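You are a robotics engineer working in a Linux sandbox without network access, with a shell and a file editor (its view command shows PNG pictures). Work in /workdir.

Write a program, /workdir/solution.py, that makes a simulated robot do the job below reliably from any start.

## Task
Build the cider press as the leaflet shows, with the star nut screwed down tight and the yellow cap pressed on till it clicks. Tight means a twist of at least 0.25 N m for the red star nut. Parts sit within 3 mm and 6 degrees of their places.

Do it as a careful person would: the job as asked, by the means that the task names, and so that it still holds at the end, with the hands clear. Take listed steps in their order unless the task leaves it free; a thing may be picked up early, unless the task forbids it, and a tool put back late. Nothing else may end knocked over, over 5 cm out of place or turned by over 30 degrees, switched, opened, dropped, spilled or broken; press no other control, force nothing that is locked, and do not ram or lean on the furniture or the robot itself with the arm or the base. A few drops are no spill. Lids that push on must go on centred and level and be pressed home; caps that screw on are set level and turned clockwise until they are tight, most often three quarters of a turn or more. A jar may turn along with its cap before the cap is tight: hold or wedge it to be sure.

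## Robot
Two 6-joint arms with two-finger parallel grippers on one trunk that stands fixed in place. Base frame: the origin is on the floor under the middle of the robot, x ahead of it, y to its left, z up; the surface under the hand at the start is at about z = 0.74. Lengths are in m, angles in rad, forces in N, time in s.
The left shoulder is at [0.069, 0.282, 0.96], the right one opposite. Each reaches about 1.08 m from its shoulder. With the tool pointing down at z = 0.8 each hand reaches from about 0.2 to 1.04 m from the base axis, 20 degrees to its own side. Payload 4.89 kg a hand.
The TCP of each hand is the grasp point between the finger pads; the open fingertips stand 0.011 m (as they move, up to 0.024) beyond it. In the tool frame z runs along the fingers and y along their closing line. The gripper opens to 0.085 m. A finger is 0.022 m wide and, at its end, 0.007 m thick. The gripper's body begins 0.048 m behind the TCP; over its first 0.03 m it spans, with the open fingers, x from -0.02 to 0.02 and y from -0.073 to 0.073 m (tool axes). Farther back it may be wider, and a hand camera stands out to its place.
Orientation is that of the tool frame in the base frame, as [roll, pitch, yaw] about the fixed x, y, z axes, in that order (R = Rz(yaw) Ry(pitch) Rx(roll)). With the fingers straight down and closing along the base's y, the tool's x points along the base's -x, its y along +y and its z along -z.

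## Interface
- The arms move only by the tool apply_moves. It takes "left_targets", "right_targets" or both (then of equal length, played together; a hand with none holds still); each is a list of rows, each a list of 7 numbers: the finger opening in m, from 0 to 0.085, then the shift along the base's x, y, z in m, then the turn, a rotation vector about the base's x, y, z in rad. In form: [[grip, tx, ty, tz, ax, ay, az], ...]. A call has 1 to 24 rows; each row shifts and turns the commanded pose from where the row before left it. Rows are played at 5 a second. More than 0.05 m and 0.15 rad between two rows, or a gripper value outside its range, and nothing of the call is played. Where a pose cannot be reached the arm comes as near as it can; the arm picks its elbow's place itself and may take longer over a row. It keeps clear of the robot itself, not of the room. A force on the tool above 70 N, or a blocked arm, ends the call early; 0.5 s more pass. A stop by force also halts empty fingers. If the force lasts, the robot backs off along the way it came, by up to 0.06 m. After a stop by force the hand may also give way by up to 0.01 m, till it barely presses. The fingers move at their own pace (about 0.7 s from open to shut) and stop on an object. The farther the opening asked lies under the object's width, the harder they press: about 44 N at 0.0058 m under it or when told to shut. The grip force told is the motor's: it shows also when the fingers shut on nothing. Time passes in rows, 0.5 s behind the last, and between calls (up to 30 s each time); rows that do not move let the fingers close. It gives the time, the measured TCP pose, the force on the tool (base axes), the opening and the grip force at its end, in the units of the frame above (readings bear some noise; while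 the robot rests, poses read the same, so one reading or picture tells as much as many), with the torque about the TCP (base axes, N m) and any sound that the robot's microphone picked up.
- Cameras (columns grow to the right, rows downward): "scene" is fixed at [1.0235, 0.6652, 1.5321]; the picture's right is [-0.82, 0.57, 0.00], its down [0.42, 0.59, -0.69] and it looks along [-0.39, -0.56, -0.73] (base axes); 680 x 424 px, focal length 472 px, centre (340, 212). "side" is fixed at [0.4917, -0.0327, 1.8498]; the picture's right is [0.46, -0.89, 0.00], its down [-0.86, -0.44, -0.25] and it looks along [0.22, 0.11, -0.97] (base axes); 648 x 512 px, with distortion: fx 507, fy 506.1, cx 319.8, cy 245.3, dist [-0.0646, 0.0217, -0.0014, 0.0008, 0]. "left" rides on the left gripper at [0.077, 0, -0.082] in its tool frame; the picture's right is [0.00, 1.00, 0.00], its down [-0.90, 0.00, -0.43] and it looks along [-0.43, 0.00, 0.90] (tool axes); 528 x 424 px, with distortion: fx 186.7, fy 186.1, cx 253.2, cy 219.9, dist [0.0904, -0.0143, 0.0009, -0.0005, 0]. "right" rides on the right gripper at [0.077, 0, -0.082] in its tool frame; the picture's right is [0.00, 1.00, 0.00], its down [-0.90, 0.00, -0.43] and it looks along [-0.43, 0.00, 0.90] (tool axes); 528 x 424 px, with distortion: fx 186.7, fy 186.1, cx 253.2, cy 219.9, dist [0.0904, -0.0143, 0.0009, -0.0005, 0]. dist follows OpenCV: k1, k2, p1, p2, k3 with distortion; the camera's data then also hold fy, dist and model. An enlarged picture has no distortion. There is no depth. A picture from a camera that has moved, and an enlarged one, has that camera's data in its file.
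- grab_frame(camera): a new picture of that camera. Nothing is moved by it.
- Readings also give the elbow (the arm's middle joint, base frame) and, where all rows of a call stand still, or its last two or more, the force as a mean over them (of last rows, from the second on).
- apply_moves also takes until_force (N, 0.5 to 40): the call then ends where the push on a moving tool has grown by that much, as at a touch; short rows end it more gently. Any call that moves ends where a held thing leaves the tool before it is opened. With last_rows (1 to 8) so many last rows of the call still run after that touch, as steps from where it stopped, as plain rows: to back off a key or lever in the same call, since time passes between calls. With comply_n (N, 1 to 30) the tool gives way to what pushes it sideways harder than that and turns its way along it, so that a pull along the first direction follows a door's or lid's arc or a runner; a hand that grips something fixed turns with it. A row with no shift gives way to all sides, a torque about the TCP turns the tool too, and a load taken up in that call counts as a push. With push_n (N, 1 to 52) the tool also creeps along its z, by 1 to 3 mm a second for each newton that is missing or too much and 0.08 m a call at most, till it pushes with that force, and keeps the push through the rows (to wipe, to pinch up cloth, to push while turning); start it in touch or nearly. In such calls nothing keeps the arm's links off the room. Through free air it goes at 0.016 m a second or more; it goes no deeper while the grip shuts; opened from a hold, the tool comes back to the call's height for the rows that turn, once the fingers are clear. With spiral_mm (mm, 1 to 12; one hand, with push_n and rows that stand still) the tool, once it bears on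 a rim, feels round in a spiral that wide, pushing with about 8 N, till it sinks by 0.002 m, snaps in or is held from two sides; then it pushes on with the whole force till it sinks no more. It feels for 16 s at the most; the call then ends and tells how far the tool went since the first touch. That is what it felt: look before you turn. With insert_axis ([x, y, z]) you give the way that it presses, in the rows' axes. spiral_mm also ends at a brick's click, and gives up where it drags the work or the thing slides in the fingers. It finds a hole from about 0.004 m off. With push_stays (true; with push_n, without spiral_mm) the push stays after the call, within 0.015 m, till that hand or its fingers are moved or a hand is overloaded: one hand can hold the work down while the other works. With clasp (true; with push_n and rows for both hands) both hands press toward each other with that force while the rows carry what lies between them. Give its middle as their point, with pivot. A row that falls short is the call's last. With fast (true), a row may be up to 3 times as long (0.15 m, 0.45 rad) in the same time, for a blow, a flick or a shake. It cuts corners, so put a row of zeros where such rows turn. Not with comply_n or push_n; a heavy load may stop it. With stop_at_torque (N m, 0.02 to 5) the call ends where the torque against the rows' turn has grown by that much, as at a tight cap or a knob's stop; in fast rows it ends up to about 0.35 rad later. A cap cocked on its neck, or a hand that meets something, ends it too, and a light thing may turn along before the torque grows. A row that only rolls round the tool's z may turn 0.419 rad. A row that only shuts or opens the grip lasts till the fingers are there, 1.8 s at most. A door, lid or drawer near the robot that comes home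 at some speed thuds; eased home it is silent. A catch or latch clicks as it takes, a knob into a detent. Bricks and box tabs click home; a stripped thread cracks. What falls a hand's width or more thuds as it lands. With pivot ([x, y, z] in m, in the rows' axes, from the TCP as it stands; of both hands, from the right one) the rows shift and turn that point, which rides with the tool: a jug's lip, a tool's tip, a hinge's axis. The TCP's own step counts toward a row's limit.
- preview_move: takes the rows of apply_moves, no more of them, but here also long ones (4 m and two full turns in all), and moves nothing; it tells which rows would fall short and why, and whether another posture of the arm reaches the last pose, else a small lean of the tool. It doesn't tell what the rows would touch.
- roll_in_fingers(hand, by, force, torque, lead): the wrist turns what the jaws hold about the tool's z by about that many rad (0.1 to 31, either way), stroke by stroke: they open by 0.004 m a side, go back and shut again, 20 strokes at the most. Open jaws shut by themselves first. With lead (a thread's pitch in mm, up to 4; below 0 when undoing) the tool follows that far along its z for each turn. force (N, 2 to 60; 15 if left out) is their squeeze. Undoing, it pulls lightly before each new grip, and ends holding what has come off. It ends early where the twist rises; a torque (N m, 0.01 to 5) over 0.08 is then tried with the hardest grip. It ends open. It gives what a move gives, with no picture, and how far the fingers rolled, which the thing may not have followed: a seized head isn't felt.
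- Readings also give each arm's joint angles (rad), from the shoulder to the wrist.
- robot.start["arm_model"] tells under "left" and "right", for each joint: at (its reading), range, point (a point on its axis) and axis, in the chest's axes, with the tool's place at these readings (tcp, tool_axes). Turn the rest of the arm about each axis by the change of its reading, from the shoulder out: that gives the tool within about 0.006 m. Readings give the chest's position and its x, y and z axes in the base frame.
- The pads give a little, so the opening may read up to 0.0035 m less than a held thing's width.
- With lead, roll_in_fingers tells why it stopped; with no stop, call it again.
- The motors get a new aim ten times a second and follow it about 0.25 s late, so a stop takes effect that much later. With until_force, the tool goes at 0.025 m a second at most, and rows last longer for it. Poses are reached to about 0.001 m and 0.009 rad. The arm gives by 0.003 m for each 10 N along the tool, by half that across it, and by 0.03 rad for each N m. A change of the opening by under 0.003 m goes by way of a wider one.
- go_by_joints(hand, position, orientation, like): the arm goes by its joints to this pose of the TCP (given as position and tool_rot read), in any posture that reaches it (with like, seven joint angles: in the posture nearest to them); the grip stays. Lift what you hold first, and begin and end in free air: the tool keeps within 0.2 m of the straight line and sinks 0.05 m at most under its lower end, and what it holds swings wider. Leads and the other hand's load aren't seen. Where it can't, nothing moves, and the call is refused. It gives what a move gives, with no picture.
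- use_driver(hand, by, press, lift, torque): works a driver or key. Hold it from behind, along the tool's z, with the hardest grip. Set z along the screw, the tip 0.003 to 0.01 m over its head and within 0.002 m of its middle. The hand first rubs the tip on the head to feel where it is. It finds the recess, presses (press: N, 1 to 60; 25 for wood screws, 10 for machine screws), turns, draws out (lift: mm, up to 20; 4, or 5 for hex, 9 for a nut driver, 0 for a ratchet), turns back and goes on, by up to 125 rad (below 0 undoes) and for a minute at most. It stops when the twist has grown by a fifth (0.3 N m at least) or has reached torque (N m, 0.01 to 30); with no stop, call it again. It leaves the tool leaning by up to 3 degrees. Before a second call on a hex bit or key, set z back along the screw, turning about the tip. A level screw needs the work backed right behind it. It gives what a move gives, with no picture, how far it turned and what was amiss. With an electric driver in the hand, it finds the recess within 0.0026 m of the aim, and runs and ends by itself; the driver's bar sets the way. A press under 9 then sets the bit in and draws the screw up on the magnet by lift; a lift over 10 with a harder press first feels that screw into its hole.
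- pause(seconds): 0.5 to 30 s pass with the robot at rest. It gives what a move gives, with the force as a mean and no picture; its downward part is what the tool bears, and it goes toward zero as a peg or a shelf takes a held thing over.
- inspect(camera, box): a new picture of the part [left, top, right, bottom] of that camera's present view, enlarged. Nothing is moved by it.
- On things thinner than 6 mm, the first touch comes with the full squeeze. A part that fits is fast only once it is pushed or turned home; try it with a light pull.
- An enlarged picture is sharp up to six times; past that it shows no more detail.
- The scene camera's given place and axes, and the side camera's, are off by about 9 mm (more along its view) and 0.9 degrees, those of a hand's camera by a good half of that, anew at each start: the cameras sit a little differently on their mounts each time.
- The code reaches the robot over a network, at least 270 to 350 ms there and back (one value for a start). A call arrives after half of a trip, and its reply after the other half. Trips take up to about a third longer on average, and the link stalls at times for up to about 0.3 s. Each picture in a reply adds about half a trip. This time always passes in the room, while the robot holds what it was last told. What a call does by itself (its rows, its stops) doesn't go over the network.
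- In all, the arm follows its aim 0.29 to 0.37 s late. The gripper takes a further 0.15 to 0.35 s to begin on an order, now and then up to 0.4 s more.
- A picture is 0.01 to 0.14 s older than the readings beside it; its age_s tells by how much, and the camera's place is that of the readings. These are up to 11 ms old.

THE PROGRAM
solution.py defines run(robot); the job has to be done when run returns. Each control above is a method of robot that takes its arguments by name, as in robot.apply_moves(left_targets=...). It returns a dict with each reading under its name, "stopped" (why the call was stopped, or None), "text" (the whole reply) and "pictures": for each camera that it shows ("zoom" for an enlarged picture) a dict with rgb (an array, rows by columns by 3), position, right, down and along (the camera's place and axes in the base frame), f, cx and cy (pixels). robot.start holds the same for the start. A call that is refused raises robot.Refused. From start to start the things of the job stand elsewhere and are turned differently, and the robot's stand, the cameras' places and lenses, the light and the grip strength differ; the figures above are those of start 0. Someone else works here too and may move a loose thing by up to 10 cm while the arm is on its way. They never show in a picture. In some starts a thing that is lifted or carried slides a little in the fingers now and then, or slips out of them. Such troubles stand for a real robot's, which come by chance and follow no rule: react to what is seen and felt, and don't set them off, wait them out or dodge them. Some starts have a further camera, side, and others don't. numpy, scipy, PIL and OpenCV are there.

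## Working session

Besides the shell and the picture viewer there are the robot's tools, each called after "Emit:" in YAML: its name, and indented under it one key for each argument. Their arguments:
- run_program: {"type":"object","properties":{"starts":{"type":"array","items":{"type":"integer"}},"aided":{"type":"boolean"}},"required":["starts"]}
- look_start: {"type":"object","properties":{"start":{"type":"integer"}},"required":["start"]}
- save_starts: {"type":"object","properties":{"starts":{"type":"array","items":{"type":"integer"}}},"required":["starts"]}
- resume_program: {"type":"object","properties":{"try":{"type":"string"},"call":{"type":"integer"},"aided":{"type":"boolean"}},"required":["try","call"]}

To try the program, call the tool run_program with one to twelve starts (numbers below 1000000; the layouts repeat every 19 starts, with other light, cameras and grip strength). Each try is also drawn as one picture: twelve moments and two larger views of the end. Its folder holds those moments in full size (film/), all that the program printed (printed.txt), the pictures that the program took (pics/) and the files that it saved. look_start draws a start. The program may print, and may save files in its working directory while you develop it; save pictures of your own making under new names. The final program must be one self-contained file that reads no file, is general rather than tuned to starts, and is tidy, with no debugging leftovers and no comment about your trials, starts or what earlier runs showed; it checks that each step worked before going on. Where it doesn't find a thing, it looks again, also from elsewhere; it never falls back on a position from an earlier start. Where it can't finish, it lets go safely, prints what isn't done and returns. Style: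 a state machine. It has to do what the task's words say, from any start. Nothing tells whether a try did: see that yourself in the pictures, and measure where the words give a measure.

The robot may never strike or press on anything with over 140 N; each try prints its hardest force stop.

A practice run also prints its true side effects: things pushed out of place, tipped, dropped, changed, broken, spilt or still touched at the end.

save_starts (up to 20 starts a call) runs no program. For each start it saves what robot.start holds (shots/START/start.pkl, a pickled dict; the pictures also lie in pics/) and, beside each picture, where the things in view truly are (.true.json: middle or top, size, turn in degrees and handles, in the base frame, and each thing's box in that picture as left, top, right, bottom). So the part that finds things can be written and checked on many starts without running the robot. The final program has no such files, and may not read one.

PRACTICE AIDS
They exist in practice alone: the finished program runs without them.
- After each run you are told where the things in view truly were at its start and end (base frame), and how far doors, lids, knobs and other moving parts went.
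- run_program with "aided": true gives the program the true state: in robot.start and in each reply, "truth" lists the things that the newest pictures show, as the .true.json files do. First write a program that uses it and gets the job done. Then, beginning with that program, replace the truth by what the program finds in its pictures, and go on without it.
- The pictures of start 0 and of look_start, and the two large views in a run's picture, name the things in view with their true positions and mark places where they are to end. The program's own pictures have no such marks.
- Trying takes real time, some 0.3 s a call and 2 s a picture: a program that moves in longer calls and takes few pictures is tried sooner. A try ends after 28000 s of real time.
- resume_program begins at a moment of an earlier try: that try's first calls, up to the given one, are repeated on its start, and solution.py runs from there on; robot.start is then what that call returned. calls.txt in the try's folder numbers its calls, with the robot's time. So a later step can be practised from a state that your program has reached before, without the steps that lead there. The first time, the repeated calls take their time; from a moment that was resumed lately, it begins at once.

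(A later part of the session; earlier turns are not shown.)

```bash
cd /workdir && ls && wc -l src/* && ls runs 2>/dev/null | tail -20; cat lg.sh
```

```text
build.py
dev
lg.sh
pics
runs
s1.png
s2.png
sheet.py
shots
solution.py
src
start0
  359 src/a_shapes.py
  221 src/b_vision.py
  228 src/c_detect.py
  265 src/d_arm.py
  145 src/e_steps.py
  561 src/f_job.py
  129 src/z_dev.py
 1908 total
006_start1
006_start16
006_start4
006_start5
006_start6
007_start24
008_start20
008_start32
008_start38
008_start54
010_start38
011_start20
011_start38
012_start20
013_start38
014_start38
015_start14
015_start7
016_start16
016_start3
#!/bin/bash
# lg.sh run from to
awk "/$2/,/${3:-ZZZZ}/" /workdir/runs/$1/log.txt | sed -E "s/(left|right) joints allow a turn about the tool's z of: \[[^]]*\]//; s/the force on the tool changed by as much as was asked/FORCE/; s/the torque grew by the amount asked/TORQUE/; s/; the commanded pose.*//; s/stopped in //; s/\((left|right) hand\)//; s/-0\.0\b/0/g; s/\b0\.0\b/0/g; s/ +/ /g; s/apply //"
```

```bash
cd /workdir && cat src/a_shapes.py
```

```text
"""Builds the cider press of the leaflet with two arms and their hand cameras.

A state machine (class Job) surveys the table, calibrates the cameras on the pan
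and then takes each step of the leaflet through find, pick, place, fasten and
check. Things are located by fitting their shapes to the edges in the pictures.
Poses are 4x4 matrices in the base frame; lengths are in m and angles in rad.
"""
import itertools
from collections import namedtuple
from contextlib import suppress
from functools import lru_cache

import cv2
import numpy as np
from numpy.linalg import inv, norm
from scipy import ndimage
from scipy.optimize import least_squares
from scipy.spatial.transform import Rotation

DEG = np.pi / 180
TABLE = 0.74
ROUND = 18
HERE = np.eye(4)


# ---------------------------------------------------------------- poses

def pose_of(position=(0, 0, 0), turn=(0, 0, 0)):
    pose = np.eye(4)
    pose[:3, :3] = cv2.Rodrigues(np.array(turn, float))[0]
    pose[:3, 3] = position
    return pose


def shift(x=0.0, y=0.0, z=0.0):
    return pose_of((x, y, z))


def spin(x=0.0, y=0.0, z=0.0):
    return pose_of(turn=(x, y, z))


def turn_of(pose):
    return Rotation.from_matrix(pose[:3, :3]).as_rotvec()


def twist_of(pose):
    return np.r_[pose[:3, 3], turn_of(pose)]


def gap(start, end):
    """Shift and turn, in base axes, that lead from one pose to another."""
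    return np.r_[end[:3, 3] - start[:3, 3], turn_of(end @ inv(start))]


def carry(pose, points):
    return points @ pose[:3, :3].T + pose[:3, 3]


def unit(vectors):
    return vectors / (norm(vectors, axis=-1, keepdims=True) + 1e-12)


def dot(a, b):
    return (a * b).sum(-1)


def yaw_of(pose):
    return np.arctan2(pose[1, 0] - pose[0, 1], pose[0, 0] + pose[1, 1])


def lean_of(pose):
    return np.arccos(np.clip(pose[2, 2], -1, 1))


def around(count, radius=0.0, first=0.0):
    return [spin(z=first + k * 2 * np.pi / count) @ shift(radius) for k in range(count)]


def levelled(pose, height):
    return shift(*pose[:2, 3], height) @ spin(z=yaw_of(pose))


# ---------------------------------------------------------------- shapes

def polygon(apothem, sides):
    angles = (np.arange(sides) + 0.5) * 2 * np.pi / sides
    return np.c_[np.cos(angles), np.sin(angles)] * apothem / np.cos(np.pi / sides)


def circle(radius):
    return polygon(radius, 64 if radius > 0.04 else 32)


def rectangle(half_x, half_y):
    return np.array([(half_x, half_y), (-half_x, half_y), (-half_x, -half_y), (half_x, -half_y)])


class Prism:
    """A convex piece between two level outlines, or a hole of that shape."""

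    def __init__(self, outline, low, high, top=None, at=HERE, chamfer=0.0,
                 hole=False, dark=False, tint=None):
        self.hole, self.dark, self.chamfer, self.tint = hole or dark, dark, chamfer, tint
        count = len(outline)
        self.low = carry(at, np.c_[outline, np.full(count, low)])
        self.high = carry(at, np.c_[outline if top is None else top, np.full(count, high)])
        self.up = at[:3, 2]
        walls = unit(np.cross(np.roll(self.low, -1, 0) - self.low, self.high - self.low))
        self.walls = walls * np.sign(dot(walls, self.low - self.low.mean(0)))[:, None]

    def planes(self):
        normals = np.r_[self.walls, [self.up, -self.up]]
        return np.c_[normals, dot(normals, np.r_[self.low, self.high[:1], self.low[:1]])]

    def edges(self, spacing):
        """Rows of point, direction, the normals of both faces, and sharpness."""
        walls = -self.walls if self.hole else self.walls
        rows = []
        for k in range(len(walls)):
            lines = [(self.high[k - 1], self.high[k], self.up, walls[k - 1], True)]
            if self.dark or not self.hole:
                lines.append((self.low[k - 1], self.low[k], -self.up, walls[k - 1], True))
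            if not self.hole:
                lines.append((self.low[k], self.high[k], walls[k], walls[k - 1], len(walls) == 4))
            for start, end, face, other, sharp in lines:
                count = int(norm(end - start) / spacing) + 1
                along = unit(end - start)
                rows += [(*(start + (end - start) * (i + 0.5) / count), *along, *face, *other, sharp)
                         for i in range(count)]
        return np.array(rows)


def within(prisms, rows):
    inside = np.zeros(len(rows), bool)
    for planes in (prism.planes() for prism in prisms):
        inside |= (rows[:, :3] @ planes[:, :3].T < planes[:, 3] + 1e-5).all(1)
    return inside


class Body:
    """A rigid thing: its edges as a camera sees them and its convex solids.

    turns is the number of turns about its axis that look alike, ROUND for any.
    A reversible body also looks alike upside down.
    """

    def __init__(self, tint, shapes, solids=None, gaps=(), spacing=0.004, turns=1, reversible=False):
        self.tint, self.shapes, edges = tint, shapes, []
        for shape in shapes:
            rows = shape.edges(spacing)
            covers = [other for other in shapes if not (other is shape or other.hole or shape.hole)]
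            buried = within(covers, rows) & ~within([other for other in shapes if other.hole], rows)
            edges.append(rows[~buried & ~within(gaps, rows)])
        counts = [len(rows) for rows in edges]
        self.points, self.along, self.face, self.other, sharp = np.hsplit(np.vstack(edges), [3, 6, 9, 12])
        self.sharp = sharp[:, 0] > 0
        self.chamfer = np.repeat([shape.chamfer for shape in shapes], counts) * self.sharp
        self.dark = np.repeat([shape.dark for shape in shapes], counts)
        self.tints = np.repeat([shape.tint or tint for shape in shapes], counts)
        solids = solids or [shape for shape in shapes if not shape.hole]
        planes = [solid.planes() for solid in solids]
        self.planes = np.vstack(planes)
        self.firsts = np.cumsum([0] + [len(rows) for rows in planes[:-1]])
        self.solid_tints = np.array([solid.tint or tint for solid in solids])
        self.hull = np.vstack([solid.edges(0.006)[:, :3] for solid in solids])
        self.bound()
        self.round, self.turns = turns == ROUND, around(turns)
        flip = shift(z=self.upper[2]) @ spin(y=np.pi)
        self.alike = self.turns + [flip @ turn for turn in self.turns if reversible]

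    def bound(self):
        self.lower, self.upper = self.hull.min(0), self.hull.max(0)
        self.middle = (self.lower + self.upper) / 2
        self.radius = norm(self.hull - self.middle, axis=1).max()

    def distance(self, points, limit):
        """Least distance of the points from the solids, looked at up to the limit."""
        near = points[((points > self.lower - limit) & (points < self.upper + limit)).all(1)]
        if not len(near):
            return limit
        heights = near @ self.planes[:, :3].T - self.planes[:, 3]
        return min(limit, np.maximum.reduceat(heights, self.firsts, 1).min())

    def crossings(self, points, rays):
        """Where each line enters and leaves each solid, in ray lengths; infinite for a miss."""
        slopes = rays @ self.planes[:, :3].T + 1e-12
        lengths = (self.planes[:, 3] - points @ self.planes[:, :3].T) / slopes
        enter = np.maximum.reduceat(np.where(slopes < 0, lengths, -np.inf), self.firsts, 1)
        leave = np.minimum.reduceat(np.where(slopes > 0, lengths, np.inf), self.firsts, 1)
        return np.where(enter < leave, [enter, leave], np.inf)


class Group(Body):
    """Things that are fitted as one, in the axes of the given pose."""

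    def __init__(self, origin, things):
        parts = [(body, inv(origin) @ pose) for body, pose in things]
        for name in ("points", "hull"):
            setattr(self, name, np.vstack([carry(pose, getattr(body, name)) for body, pose in parts]))
        for name in ("along", "face", "other"):
            setattr(self, name, np.vstack([getattr(body, name) @ pose[:3, :3].T for body, pose in parts]))
        for name in ("sharp", "chamfer", "dark", "tints", "solid_tints"):
            setattr(self, name, np.concatenate([getattr(body, name) for body, _ in parts]))
        self.planes = np.vstack([(body.planes * (1, 1, 1, -1)) @ inv(pose) * (1, 1, 1, -1) for body, pose in parts])
        starts = np.cumsum([0] + [len(body.planes) for body, _ in parts])
        self.firsts = np.concatenate([body.firsts + start for (body, _), start in zip(parts, starts)])
        self.bound()


class Thing:
    """A body and where it is; the pose is None as long as that is not known."""

    def __init__(self, body, pose=None):
        self.body, self.pose = body, pose

    def __iter__(self):
        return iter((self.body, self.pose))

    @property
    def middle(self):
        return carry(self.pose, self.body.middle)

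    def outline(self, margin=0.0):
        points = self.body.hull + margin * unit(self.body.hull - self.body.middle)
        return carry(self.pose, points)


def clearance(body, pose, scene, limit=0.02):
    """Least distance between a body and the things of a scene, up to the limit."""
    middle = carry(pose, body.middle)
    for thing, place in scene:
        if norm(carry(place, thing.middle) - middle) < body.radius + thing.radius + limit:
            relative = inv(place) @ pose
            limit = min(thing.distance(carry(relative, body.hull), max(limit, 0)),
                        body.distance(carry(inv(relative), thing.hull), max(limit, 0)), limit)
    return limit


def wall(inner, outer, low, high, sides):
    """A ring, as convex pieces."""
    slope = np.tan(np.pi / sides)
    piece = np.array([(outer, outer * slope), (inner, inner * slope),
                      (inner, -inner * slope), (outer, -outer * slope)])
    return [Prism(piece, low, high, at=at) for at in around(sides)]


def rod(radius, low, high, **more):
    return Prism(circle(radius), low, high, **more)


def box(half_x, half_y, low, high, **more):
    return Prism(rectangle(half_x, half_y), low, high, **more)


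# ---------------------------------------------------------------- the kit

FLOOR, BOSS_TOP, SHOULDER, SPINDLE_TOP = 0.045, 0.051, 0.192, 0.216
SPOUT = shift(y=-0.1038)
SLOTS = around(10, 0.0615)
RACK_SLOTS = [shift(0.044 * i, 0.054 * j, 0.006) for j in (-0.5, 0.5) for i in range(-2, 3)]


def make_pan():
    spindle = [rod(0.0068, BOSS_TOP, SHOULDER, tint="steel"),
               rod(0.0068, SHOULDER, 0.197, top=circle(0.0045), chamfer=0.0015, tint="steel"),
               rod(0.0045, 0.197, SPINDLE_TOP, chamfer=0.0012, tint="steel")]
    boss = Prism(polygon(0.0495, 10), FLOOR, BOSS_TOP, chamfer=0.0025)
    shapes = [rod(0.093, 0.049, 0.055), rod(0.0887, FLOOR, 0.055, hole=True),
              Prism(polygon(0.047, 10), BOSS_TOP - 0.0001, BOSS_TOP),
              rod(0.0201, 0.040, 0.055, at=SPOUT), rod(0.0163, FLOOR, 0.055, at=SPOUT, hole=True)]
    legs = [box(0.012, 0.007, 0.0, 0.040, at=at) for at in around(3, 0.088, 90 * DEG)]
    solids = [rod(0.0925, 0.040, FLOOR), boss, rod(0.0195, 0.040, 0.055, at=SPOUT)]
    return Body("red", shapes + spindle, solids + wall(0.0887, 0.0922, FLOOR, 0.055, 24) + legs + spindle,
                gaps=[box(0.019, 0.008, 0.0, 0.06, at=shift(y=-0.089))])


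def make_hoop():
    lugs = [box(0.011, 0.008, 0.001, 0.0155, at=at, chamfer=0.0008) for at in around(2, 0.085)]
    return Body("iron", [rod(0.074, 0.0, 0.016, chamfer=0.0008), rod(0.0566, 0.013, 0.016, hole=True)] + lugs,
                wall(0.0566, 0.0734, 0.013, 0.016, 24) + wall(0.070, 0.0734, 0.0, 0.013, 24) + lugs, turns=2)


PAN = make_pan()
HOOP = make_hoop()
FOOT = Body("iron", [Prism(polygon(0.072, 10), 0.0, 0.016), Prism(polygon(0.050, 10), 0.0, 0.016, hole=True)]
            + [box(0.0058, 0.0148, 0.0, 0.016, at=at, dark=True) for at in SLOTS],
            wall(0.050, 0.072, 0.0, 0.016, 10), spacing=0.006, turns=10, reversible=True)
STAVE = Body("wood", [box(0.0055, 0.0145, 0.0, 0.100, chamfer=0.0012)], spacing=0.003, turns=2, reversible=True)
RACK = Body("wood", [box(0.1121, 0.0552, 0.0, 0.018)], spacing=0.006, turns=2)
PLATE = Body("wood", [rod(0.054, 0.0, 0.012, chamfer=0.0008), rod(0.017, 0.012, 0.089, chamfer=0.0008),
                      rod(0.0076, 0.0, 0.089, dark=True)], turns=ROUND)
BLOCK = Body("wood", [box(0.048, 0.018, 0.0, 0.022, chamfer=0.0007), rod(0.0077, 0.0, 0.022, dark=True)],
             spacing=0.003, turns=2, reversible=True)
THRUST = Body("brass", [rod(0.017, 0.0, 0.010, chamfer=0.0008), rod(0.0075, 0.0, 0.009, hole=True)],
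              turns=ROUND, reversible=True)
NUT = Body("red", [rod(0.016, 0.0, 0.022, chamfer=0.0007), rod(0.0072, 0.0, 0.022, dark=True)]
           + [box(0.012, 0.005, 0.010, 0.0215, at=at, chamfer=0.0022) for at in around(4, 0.026)],
           spacing=0.002, turns=4)
STRAINER = Body("steel", [rod(0.0095, 0.0, 0.010, chamfer=0.002), rod(0.014, 0.010, 0.012),
                          rod(0.006, 0.012, 0.030, chamfer=0.0015), rod(0.006, 0.030, 0.0335, top=circle(0.0048))],
                spacing=0.002, turns=ROUND)
CAP = Body("yellow", [rod(0.0098, 0.0, 0.014, chamfer=0.0015), rod(0.0098, 0.014, 0.018, top=circle(0.008)),
                      rod(0.0052, 0.0, 0.009, dark=True)], spacing=0.002, turns=ROUND)
LEAFLET = Body("paper", [Prism(rectangle(0.17, 0.235) + (0.16, 0), 0.0, 0.30,
                               top=rectangle(0.01, 0.235) + (0.16, 0))], spacing=0.02)
BENCH = Thing(Body("table", [box(0.5, 1.0, -0.1, -0.002)], spacing=1), shift(0.7, 0, TABLE))
TRUNK = Thing(Body("iron", [box(0.15, 0.56, 0.0, 0.3)], spacing=1), shift(0.03, 0, 0.75))


# ---------------------------------------------------------------- the gripper

OPEN = 0.085
CAMERA = shift(0.077, 0, -0.082) @ spin(y=-np.arcsin(0.4303)) @ spin(z=90 * DEG)
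DOWN = spin(y=np.pi)


def fingertip(width):
    """How far the fingertips stand beyond the TCP."""
    return np.sqrt(0.0571 ** 2 - (0.0376 - (OPEN - width) / 2) ** 2) - 0.032


@lru_cache(None)
def gripper_of(millimetres):
    width = millimetres / 1000
    side, tip = width / 2, fingertip(width)
    knuckle = np.array([np.interp(width, (0.011, 0.03, OPEN), values)
                        for values in ((0.059, 0.061, 0.062), (-0.066, -0.071, -0.087))])

    def link(start, end, thickness):
        along = unit(np.subtract(end, start)) * thickness / 2
        across = np.array([-along[1], along[0]])
        return [start - along / 2 + across, start - along / 2 - across, end + along - across, end + along + across]

    profiles = [
        (0.011, [(side, tip), (side + 0.007, tip), (side + 0.007, tip - 0.037), (side, tip - 0.037)]),
        (0.011, [(side + 0.007, tip - 0.002), (side + 0.0135, tip - 0.007),
                 (side + 0.0135, tip - 0.037), (side + 0.007, tip - 0.037)]),
        (0.0145, rectangle(0.013, 0.009) + (side + 0.013, tip - 0.046)),
        (0.0195, link((side + 0.0078, tip - 0.043), (0.0127, -0.076), 0.011)),
        (0.0175, link((side + 0.026, tip - 0.049), knuckle, 0.014)),
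        (0.0175, link(knuckle, (0.03, -0.095), 0.014))]
    sideways = spin(z=90 * DEG) @ spin(x=90 * DEG)
    pieces = [Prism(np.array(profile), -half, half, at=flip @ sideways)
              for half, profile in profiles for flip in around(2)]
    pieces += [box(0.013, 0.02, -0.102, -0.048), Prism(polygon(0.039, 12), -0.2, -0.102),
               box(0.03, 0.036, -0.102, -0.08), Prism(polygon(0.055, 12), -0.30, -0.185),
               box(0.013, 0.017, -0.121, -0.084, at=shift(-0.042)),
               box(0.0185, 0.014, -0.117, -0.083, at=shift(0.0825)),
               box(0.025, 0.01, -0.14, -0.112, at=shift(0.06))]
    return Body("iron", pieces, spacing=0.05), Body("iron", pieces[:13], spacing=0.05)


def gripper(width):
    return gripper_of(round(width * 1000))[0]


def fingers(width):
    return gripper_of(round(width * 1000))[1]
```

```bash
cd /workdir && cat src/b_vision.py
```

```text
# ---------------------------------------------------------------- fitting shapes to pictures

COLOURS = {name: np.log(np.add(rgb, 10.0)) for name, rgb in dict(
    table=(115, 118, 122), iron=(58, 59, 62), steel=(165, 168, 172), paper=(215, 215, 215),
    red=(175, 50, 50), wood=(190, 145, 95), brass=(190, 158, 50), yellow=(235, 210, 60)).items()}
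GREY = np.full(3, 1 / 3)
TRIALS = np.r_[np.zeros((1, 6)), np.random.default_rng(0).normal(size=(1500, 6))]

Fit = namedtuple("Fit", "pose score seen information")
Edges = namedtuple("Edges", "points normals steps response weights")


@lru_cache(None)
def cue(inside, outside):
    """Weights of log colour that tell one tint from another, 1 for the usual contrast."""
    if inside == outside or "steel" in (inside, outside) or {inside, outside} == {"iron", "table"}:
        return np.zeros(3)
    contrast = COLOURS[inside] - COLOURS[outside]
    weights = contrast - 0.9 * contrast.mean()
    return weights / (weights @ contrast)


class View:
    """An enlarged picture of a hand camera, with the hand's pose at that moment."""

    def __init__(self, picture, lens, tool, width):
        self.lens, self.tool, self.width = lens, tool, width
        self.focal, self.centre = picture["f"], np.array([picture["cx"], picture["cy"]])
        self.levels = {0: np.log(picture["rgb"].astype(np.float32) + 10)}
        self.size = np.array(picture["rgb"].shape[1::-1])

    @property
    def camera(self):
        return self.tool @ self.lens.mount

    def project(self, points):
        local = carry(inv(self.camera), points)
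        return local[..., :2] / np.maximum(local[..., 2:], 1e-3) * self.focal + self.centre

    def shows(self, points, border=3):
        pixels = self.project(points)
        return ((pixels > border) & (pixels < self.size - 1 - border)).all(-1)

    def colours(self, points, blur=0):
        if blur not in self.levels:
            self.levels[blur] = cv2.GaussianBlur(self.levels[0], (0, 0), blur / 2)
        return self.sample(self.levels[blur], points)

    def sample(self, image, points):
        pixels = self.project(points).astype(np.float32)
        return cv2.remap(image, pixels, None, cv2.INTER_LINEAR, borderMode=cv2.BORDER_REPLICATE)

    def visible_edges(self, body, pose, scene):
        """Points on the edges in view, their directions and outward normals, cues and weights."""
        eye = self.camera[:3, 3]
        sight = unit(carry(inv(pose), eye) - body.points)
        front, side = dot(body.face, sight), dot(body.other, sight)
        outline = (front > 0) != (side > 0)
        crease = (front > 0) & (side > 0) & body.sharp & (body.chamfer < 0.0014)
        keep = np.flatnonzero((outline | crease) & self.shows(carry(pose, body.points)))
        outline, face, other, sight = outline[keep], body.face[keep], body.other[keep], sight[keep]
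        normals = unit(np.cross(body.along[keep], sight))
        normals *= np.sign(dot(normals, np.where(outline[:, None], face + other, other)))[:, None]
        inset = body.chamfer[keep] * np.minimum(dot(normals, face), dot(normals, other))
        points = body.points[keep] - (normals * (inset * outline)[:, None]
                                      + (face + other) * (body.chamfer[keep] * ~outline / 2)[:, None])
        probes = carry(pose, body.points[keep] + 0.0007 * np.where(outline[:, None], normals, face + other))
        hidden = np.zeros(len(keep), bool)
        behind, depth = np.full(len(keep), "table", "U6"), np.full(len(keep), -np.inf)
        for side in (-0.002, 0.0025):
            rays = (carry(pose, points + side * normals) - eye) @ self.tool[:3, :3]
            hidden |= np.isfinite(fingers(self.width).crossings(self.lens.mount[None, :3, 3], rays)[0]).any(1)
        rays = unit(eye - probes)
        for thing, place in [(body, pose), *scene]:
            if not len(keep) or norm(np.cross(rays, carry(place, thing.middle) - eye), axis=1).min() > thing.radius:
                continue
            enter, lengths = thing.crossings(carry(inv(place), probes), rays @ place[:3, :3])
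            hidden |= ((lengths > 0.0025) & (enter < norm(eye - probes, axis=1)[:, None])).any(1)
            lengths[lengths > 0.0025] = -np.inf
            nearer = lengths.max(1) > depth
            behind[nearer] = thing.solid_tints[lengths.argmax(1)][nearer]
            depth = np.maximum(depth, lengths.max(1))
        tints = body.tints[keep]
        cues = np.array([cue(*pair) for pair in zip(tints, np.where(outline, behind, tints))]).reshape(-1, 3)
        cues[body.dark[keep] & ~cues.any(1)] = 1.6 * GREY
        cues[body.dark[keep] & (behind == "table")] = 1.6 * GREY
        weights = np.where(cues.any(1), 1.0, np.where(outline, 0.6, 0.35))
        turn = pose[:3, :3].T
        return [values[~hidden] for values in
                (carry(pose, points), body.along[keep] @ turn, normals @ turn, cues, weights)]

    def render(self, scene):
        """The range and the tint of the known things, for each fourth pixel."""
        pixels = np.dstack(np.meshgrid(*(np.arange(1.5, length, 4) for length in self.size)))
        rays = unit(np.dstack([(pixels - self.centre) / self.focal, np.ones(pixels.shape[:2])])) @ self.camera[:3, :3].T
        eye = self.camera[:3, 3]
        ranges, tints = np.full(rays.shape[:2], 9.0), np.full(rays.shape[:2], "table", "U6")
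        for body, pose in [*scene, (fingers(self.width), self.tool)]:
            near = norm(np.cross(rays, carry(pose, body.middle) - eye), axis=2) < body.radius
            enter = np.abs(body.crossings(carry(inv(pose), eye)[None], rays[near] @ pose[:3, :3])[0])
            tints[near] = np.where(enter.min(1) < ranges[near], body.solid_tints[enter.argmin(1)], tints[near])
            ranges[near] = np.minimum(ranges[near], enter.min(1))
        return ranges, tints

    def measure(self, body, pose, scene, span):
        """How much the picture looks like each edge of the body, along the edge's normal."""
        points, along, normals, cues, weights = self.visible_edges(body, pose, scene)
        if not len(points):
            return None
        pixel = carry(inv(self.camera), points)[:, 2] / self.focal
        steps = np.maximum(span / 12, 0.7 * pixel)
        offsets = (np.arange(-15, 16) * steps[:, None])[..., None] * normals[:, None]
        blur = int(min(8, np.median(steps / pixel)))
        profile = sum(self.colours((points + along * steps[:, None] * tap)[:, None] + offsets, blur)
                      for tap in (-2.5, 0, 2.5)) / 3
        fall = -5 * ndimage.gaussian_filter1d(profile, 1.1, axis=1, order=1, mode="nearest")
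        response = np.where(cues.any(1)[:, None], dot(fall, cues[:, None]), 2.2 * np.abs(fall @ GREY))
        return Edges(points, normals, steps, np.maximum(response, 0), weights)


def fit(views, body, pose, freedom, span, scene=(), frame=None):
    """Moves a body till its edges lie on those of the pictures.

    freedom gives the expected shifts and turns about the axes of frame (the base's
    axes at the body if left out), span how far off the edges may be at first.
    """
    frame = pose_of(pose[:3, 3]) if frame is None else frame
    sigma = np.r_[np.maximum(freedom, 1e-7), 0.00012]
    start, twist, fine = inv(frame) @ pose, np.zeros(7), 0
    while fine < 3:
        pivot = frame @ pose_of(twist[:3])
        pose = pivot @ pose_of(turn=twist[3:6]) @ start
        found = [edges for edges in (view.measure(body, pose, scene, span) for view in views) if edges]
        if sum(len(edges.points) for edges in found) < 8:
            return Fit(pose, 0.0, 0, np.zeros((6, 6)))
        points, normals, steps, response, weights = map(np.concatenate, zip(*found))
        normals = normals @ pivot[:3, :3]
        slopes = np.c_[normals, np.cross(carry(inv(pivot), points), normals), weights > 0.5]
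        rows = np.arange(len(points))
        if span > 0.0012:
            twist[:6] += search(slopes[:, :6], steps, response, weights, twist[:6], sigma[:6], span)
            span /= 2
            continue
        fine += 1
        inner = response[:, 1:-1]
        peaks = np.tanh(2 * inner) * (inner >= response[:, :-2]) * (inner > response[:, 2:])
        best = 1 + (peaks * np.exp(-0.5 * (np.arange(-14, 15) * fine / 9) ** 2)).argmax(1)
        before, peak, after = (response[rows, best + k] for k in (-1, 0, 1))
        offsets = (best - 15 + np.clip((after - before) / (4 * peak - 2 * before - 2 * after + 1e-9), -0.5, 0.5)) * steps
        noise = np.hypot(0.00015, 0.6 * steps)
        trust = weights * np.tanh(2 * peak) ** 2 * min(1, 60 * len(found) / weights.sum()) / noise ** 2
        change = np.r_[np.zeros(6), twist[6]]
        for _ in range(5):
            robust = trust / (1 + ((offsets - slopes @ change) / noise) ** 2)
            information = slopes.T @ (slopes * robust[:, None])
            change = np.linalg.solve(information + np.diag(sigma ** -2),
                                     slopes.T @ (robust * offsets) - np.r_[twist[:6], 0] / sigma ** 2)
        twist = np.r_[twist[:6] + change[:6], change[6]]
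    agreement = np.tanh(3 * peak) * np.exp(-0.125 * ((offsets - slopes @ change) / noise) ** 2)
    information = information[:6, :6] - np.outer(information[:6, 6], information[6, :6]) / (
        information[6, 6] + sigma[6] ** -2)
    return Fit(frame @ pose_of(twist[:3], twist[3:6]) @ start,
               np.average(agreement, weights=weights ** 2), len(points), information)


def search(slopes, steps, response, weights, twist, sigma, span):
    """The change of pose, of many tried, that puts the most edges on a response."""
    chosen = slice(None, None, len(steps) // 300 + 1)
    slopes, steps, weights = slopes[chosen], steps[chosen], weights[chosen]
    reward = ndimage.gaussian_filter1d(np.tanh(2 * response[chosen]), 0.8, axis=1)
    reward = (reward - reward.mean(1, keepdims=True)) * (weights / weights.sum())[:, None]
    reward[:, [0, -1]] = 0
    spread = np.linalg.cholesky(inv(slopes.T @ slopes / len(steps) / (0.3 * span) ** 2 + np.diag(sigma ** -2)))
    best = np.zeros(6)
    for scale, count in ((1, None), (0.35, 500), (0.15, 300)):
        trials = best + scale * TRIALS[:count] @ spread.T
        columns = np.clip(np.rint(trials @ slopes.T / steps).astype(int) + 15, 0, 30)
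        scores = reward[np.arange(len(steps)), columns].sum(1) - 0.004 * dot((twist + trials) / sigma, (twist + trials) / sigma)
        best = trials[scores.argmax()]
    return best


def lying(offset, turn=0.0, height=0.0):
    """The freedom of a thing that rests on a level surface."""
    return np.array([offset, offset, height, 0, 0, turn])


class Lens:
    """Where a hand's camera sits on its tool."""

    def __init__(self):
        self.mount = CAMERA


def calibrate(views, pan):
    """Finds the mount of a camera, and the pan's pose as its arm measures it, from views of the pan."""
    lens, usual = views[0].lens, np.r_[0.005, 0.005, 0.008, [0.7 * DEG] * 3]
    for span in (0.012, 0.003, 0.002):
        freedom = np.r_[[span] * 3, span * 2, span * 2, span * 8]
        fits = [(view, fit([view], PAN, pan, freedom, span)) for view in views]
        sights = [(view, inv(view.camera) @ found.pose, inv(view.camera) @ pose_of(found.pose[:3, 3]),
                   np.linalg.cholesky(found.information + 1e-6 * np.eye(6)).T)
                  for view, found in fits if found.score > 0.3]
        first = twist_of(inv(CAMERA) @ lens.mount)

        def adopt(values):
            twist = first + values[6:]
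            lens.mount = CAMERA @ pose_of(twist[:3], twist[3:])
            return pose_of(values[:3]) @ pan @ spin(*values[3:6])

        def misfit(values):
            place = adopt(values)
            errors = [root @ twist_of(inv(view.camera @ frame) @ place @ inv(view.camera @ seen) @ view.camera @ frame)
                      for view, seen, frame, root in sights]
            return np.concatenate([*errors, [(place[2, 3] - TABLE) / 0.002], place[:2, 2] / 0.002,
                                   (first + values[6:]) / usual])

        pan = adopt(least_squares(misfit, np.zeros(12), x_scale=0.01, loss="soft_l1", f_scale=3).x)
    return pan, min(fit([view], PAN, pan, lying(0), 0).score for view in views)
```

```bash
cd /workdir && cat src/c_detect.py
```

```text
# ---------------------------------------------------------------- finding things on the table

CELL = 0.003
CHROMA = np.array([[1, -1, 0] / np.sqrt(2), [1, 1, -2] / np.sqrt(6)]).T


def roughness(colours):
    grey = colours.mean(2)
    return cv2.blur(np.abs(cv2.GaussianBlur(grey, (0, 0), 0.7) - cv2.GaussianBlur(grey, (0, 0), 2)), (5, 5))


def likeness(colours, rough, tint, pixel):
    """How much each spot of a picture, with pixels of the given size, looks like the tint: 0 to 1."""
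    chroma, grey = colours @ CHROMA, colours.mean(2)
    plain = np.exp(-(norm(chroma, axis=2) / 0.35) ** 4)
    if tint == "steel":
        return np.tanh(rough / 0.025) * plain
    if tint == "iron":
        near = cv2.medianBlur((grey * 40).astype(np.uint8), min(255, int(0.12 / pixel) | 1)) / 40
        return np.clip((near - grey + 0.1) / 0.6, 0, 1) * plain
    usual = COLOURS[tint] @ CHROMA
    hue = np.arccos(np.clip(unit(chroma) @ unit(usual), -1, 1))
    return np.clip((norm(chroma, axis=2) / norm(usual) - 0.15) / 0.4, 0, 1) * np.exp(-(hue / (30 * DEG)) ** 4)


def slopes_of(image):
    """The gradient of an image, as complex numbers."""
    across, down = (cv2.Sobel(np.float32(image), -1, *order, scale=0.25) for order in ((1, 0), (0, 1)))
    return across + 1j * down


def correlate(image, kernel):
    return sum(cv2.filter2D(np.float32(part(image)), -1, np.float32(part(kernel)))
               for part in (np.real, np.imag)[:1 + np.iscomplexobj(image)])


class Plan:
    """The views drawn from above, as a level at the given height would look."""

    def __init__(self, views, height, corner=(0.2, -0.76), size=(0.92, 1.52)):
        self.views, self.corner = views, np.array(corner)
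        x, y = np.meshgrid(*(low + np.arange(0, length, CELL) for low, length in zip(corner, size)))
        self.points = np.dstack([x, y, np.full(x.shape, TABLE + height)])
        self.colours, self.rough = np.zeros(x.shape + (3,), np.float32), np.zeros(x.shape, np.float32)
        steepest = np.zeros(x.shape)
        for view in views:
            steep = unit(view.camera[:3, 3] - self.points)[..., 2] * view.shows(self.points)
            better = steep > steepest
            self.colours[better] = view.colours(self.points, 2)[better]
            self.rough[better] = view.sample(roughness(view.levels[0]), self.points)[better]
            steepest = np.maximum(steep, steepest)
        self.known = ndimage.binary_erosion(steepest > 0, iterations=2)
        self.slopes = slopes_of(self.colours.mean(2)) * self.known

    def covered(self, things):
        """The cells on which the things stand."""
        mask = np.zeros(self.known.shape, np.uint8)
        for body, pose in things:
            mask |= footprint(body, shift(*-self.corner) @ pose, mask.shape)
        return mask > 0

    def peaks(self, scores, turns, apart):
        """The best matches among score maps for several turns, from the best one down."""
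        best = np.max(scores, 0)
        while True:
            cell = np.unravel_index(best.argmax(), best.shape)
            turn = turns[np.argmax([score[cell] for score in scores])]
            yield best[cell], shift(*self.points[cell][:2], TABLE) @ spin(z=turn)
            best[norm(self.points - self.points[cell], axis=2) < apart] = -1

    def seeds(self, body, turns, taken, band=0.01):
        """The poses at which the colour and the outline of the body's footprint match best."""
        free = self.known & ~self.covered(taken)
        colour = np.where(free, likeness(self.colours, self.rough, body.tint, CELL), 0.25)
        lines = free * np.tanh(abs(self.slopes) / 0.1) * np.exp(2j * np.angle(self.slopes))
        half = int((norm(body.hull[:, :2], axis=1).max() + band) / CELL) + 2
        scores = []
        for turn in turns:
            inside = footprint(body, shift(half * CELL, half * CELL) @ spin(z=turn), (2 * half + 1,) * 2)
            depth = (ndimage.distance_transform_edt(inside) - ndimage.distance_transform_edt(1 - inside)) * CELL
            inner = np.where(depth > band, 0.3, 1.0) * inside
            outer = (depth < -1.1 * CELL) * (depth > -band - CELL)
            rim = slopes_of(inside)
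            scores.append(correlate(colour, inner / inner.sum() - outer / outer.sum())
                          + correlate(lines, abs(rim) * np.exp(2j * np.angle(rim)) / abs(rim).sum()))
        return self.peaks(scores, turns, 0.015)

    def detect(self, body, scene):
        """The best place for a body that stands on the table and is not yet in the scene."""
        period = 2 * np.pi / len(body.turns)
        angles = np.linspace(0, period, 1 if body.round else int(period * min(20, body.radius / 0.005)), endpoint=False)
        best = Fit(None, 0.0, 0, None)
        for match, pose in itertools.islice(self.seeds(body, angles, scene), 5):
            view = max(self.views, key=lambda view: view.shows(carry(pose, body.hull)).mean()
                       - norm(view.camera[:2, 3] - pose[:2, 3]))
            span = 0.02 if body.tint == "iron" else 0.013
            found = fit([view], body, pose, lying(span / 2, 0 if body.round else 0.06, 0.002), span, scene)
            score = found.score * min(1, 0.4 + match * 0.75, found.seen / 30)
            if score > best.score:
                best = found._replace(score=score, pose=levelled(found.pose, TABLE))
        return best

    def leaflet(self):
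        """The leaflet's pose, from its lower edge: a long step up to bright paper with drawings on it."""
        grey = self.colours.mean(2)
        paper = self.known * np.clip((grey - np.median(grey[self.known])) / 0.3, 0, 1)
        drawn = np.tanh(cv2.blur(self.rough, (15, 15)) / 0.025) * cv2.dilate(paper, np.ones((9, 9)))
        steps = np.tanh(abs(self.slopes) / 0.15) * np.exp(1j * np.angle(self.slopes))
        grid = np.mgrid[-80:81, -80:81][::-1] * CELL
        turns, scores = np.arange(-0.6, 0.6, 0.015), []
        for turn in turns:
            ahead, aside = np.tensordot(spin(z=-turn)[:2, :2], grid, 1)
            edge, face = ((abs(aside) < 0.21) & (low < ahead) & (ahead < high) for low, high in ((-CELL, CELL), (0, 0.08)))
            scores.append(correlate(steps, edge * np.exp(1j * turn) / edge.sum()) * correlate(drawn, face / face.sum()))
        return next(self.peaks(scores, turns, 0))


def footprint(body, pose, shape):
    mask = np.zeros(shape, np.uint8)
    for piece in sorted(body.shapes, key=lambda piece: piece.hole):
        if not piece.hole or (body.tint == "iron") != piece.dark:
            corners = carry(pose, np.r_[piece.low, piece.high])[:, :2] / CELL
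            cv2.fillConvexPoly(mask, cv2.convexHull(np.rint(corners * 16).astype(np.int32)),
                               int(not piece.hole), shift=4)
    return mask


# ---------------------------------------------------------------- finding a lost part, however it lies

LOOKALIKES = [{"wood", "brass", "yellow"}, {"red"}, {"iron", "steel"}]


class Volume:
    """How much each spot of a box of space looks like a thing of one tint that is not in the scene."""

    def __init__(self, views, tint, scene, lower, upper, cell):
        self.views, self.scene, self.cell = views, scene, cell
        self.lower = np.maximum(lower, (-9, -9, TABLE - cell))
        self.points = np.stack(np.meshgrid(*(np.arange(low, high, cell) for low, high in zip(self.lower, upper)),
                                           indexing="ij"), -1)
        spots = self.points.reshape(len(self.points), -1, 3)
        total, count = np.zeros((2, *spots.shape[:2]))
        similar = ["paper", *next(group for group in LOOKALIKES if tint in group)]
        for view in views:
            ranges, tints = view.render(scene)
            ranges, explained = (cv2.resize(np.float32(image), view.size, interpolation=cv2.INTER_NEAREST) for image in
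                                 (ndimage.minimum_filter(ranges, 2), ndimage.maximum_filter(np.isin(tints, similar), 3)))
            colours = cv2.GaussianBlur(view.levels[0], (0, 0), 1)
            pixel = (view.camera[2, 3] - TABLE) / view.focal
            evidence = np.interp(likeness(colours, roughness(view.levels[0]), tint, pixel), (0.15, 0.6), (-1.5, 1))
            evidence = np.minimum(evidence, 1 - explained)
            evidence = np.where(colours.min(2) > np.log(225), np.maximum(evidence, 0), evidence)
            seen = view.shows(spots) & (norm(spots - view.camera[:3, 3], axis=2) < view.sample(ranges, spots))
            total += seen * view.sample(np.float32(evidence), spots)
            count += seen
        self.field = (total / np.maximum(count, 3)).reshape(self.points.shape[:3])
        self.field[..., 0] = -1.5

    def support(self, points):
        """The mean of the field over each set of points."""
        cells = np.moveaxis((points - self.lower) / self.cell, -1, 0)
        return ndimage.map_coordinates(self.field, cells, order=1, cval=-1.5).mean(-1)

    def footing(self, body, pose):
        """1 for a pose in which the body can rest; less for one in the air, or for an iron ring on edge."""
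        air = max(0, clearance(body, pose, [*self.scene, BENCH], 0.05) - 0.002)
        flat = min(1, 0.2 + 1.2 * abs(pose[2, 2])) if body.tint == "iron" else 1
        return flat / (1 + (air / (0.004 + self.cell)) ** 2)

    def guesses(self, body):
        """Poses at which the body covers much of the field: different ones, the best first."""
        random = np.random.default_rng(0)
        inner = filling(body)
        weights = np.clip(ndimage.uniform_filter(self.field, 3), 1e-4, 1).ravel() ** 2
        turns = Rotation.concatenate([Rotation.random(12000, random_state=0), Rotation.from_euler(
            "ZYZ", np.c_[random.uniform(0, 7, 12000), random.choice([0, 0, 1, 1, 2], 12000) * np.pi / 2,
                         random.integers(2, size=12000) * np.pi / 2])]).as_matrix()
        places = (random.choice(self.points.reshape(-1, 3), len(turns), p=weights / weights.sum())
                  - np.einsum("nij,nj->ni", turns, random.choice(inner, len(turns))))
        scores = self.support(inner @ turns.swapaxes(1, 2) + places[:, None])
        places, turns, scores = (values[np.argsort(-scores)[:1000]] for values in (places, turns, scores))
        for reach in np.geomspace(0.006, 0.001, 30):
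            moved = places + random.normal(size=places.shape) * reach / 2
            turned = Rotation.from_rotvec(random.normal(size=places.shape) * min(0.03, reach / body.radius / 2)
                                          ).as_matrix() @ turns
            tried = self.support(inner @ turned.swapaxes(1, 2) + moved[:, None])
            better = tried > scores
            places[better], turns[better], scores[better] = moved[better], turned[better], tried[better]
        while scores.max() > 0:
            best = scores.argmax()
            pose = pose_of(places[best], Rotation.from_matrix(turns[best]).as_rotvec()) @ pose_of(-body.middle)
            yield pose
            apart = norm(places - places[best], axis=1)
            agreement = np.einsum("nij,kij->nk", turns, np.array([pose @ turn for turn in body.alike])[:, :3, :3]).max(1)
            scores[apart < body.radius + 0.01] *= 0.9
            scores[(apart < 0.012) & (agreement > 1 + 2 * np.cos(0.5))] = 0

    def locate(self, body, hints=()):
        """Fits the body at the hints and at the best guesses; the results, the best first."""
        results = []
        likely = (pose for pose in self.guesses(body) if self.footing(body, pose) > 0.25)
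        for pose in [*hints, *itertools.islice(likely, 20)]:
            views = [view for view in self.views if view.shows(carry(pose, body.middle))]
            tilt = min(0.2, 0.006 / body.radius)
            found = fit(views, body, pose, (0.004, 0.004, 0.004, tilt, tilt, tilt), 0.008, self.scene,
                        pose_of(carry(pose, body.middle)))
            support = self.support(carry(found.pose, filling(body) + body.middle)[None])[0]
            trust = min(1, found.seen / 50, 0.8 + support / 2 + found.seen / 5000) * self.footing(body, found.pose)
            results.append(found._replace(score=found.score * trust, pose=tidied(body, found.pose)))
        return sorted(results, key=lambda found: -found.score)


@lru_cache(None)
def filling(body):
    """Points spread through a body, from its middle."""
    points = np.random.default_rng(0).uniform(body.lower, body.upper, (3000, 3))
    heights = np.maximum.reduceat(points @ body.planes[:, :3].T - body.planes[:, 3], body.firsts, 1)
    return points[heights.min(1) < 0][:80] - body.middle


def tidied(body, pose):
    """The pose with the body's axis upward if it may be, and level if it stands on the table."""
    pose = max((pose @ turn for turn in body.alike), key=lambda pose: pose[2, 2])
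    if lean_of(pose) < 0.12 and abs(pose[2, 3] - TABLE) < 0.004:
        return levelled(pose, TABLE)
    return pose @ spin(z=np.arctan2(pose[2, 1], pose[2, 0])) if body.round else pose
```

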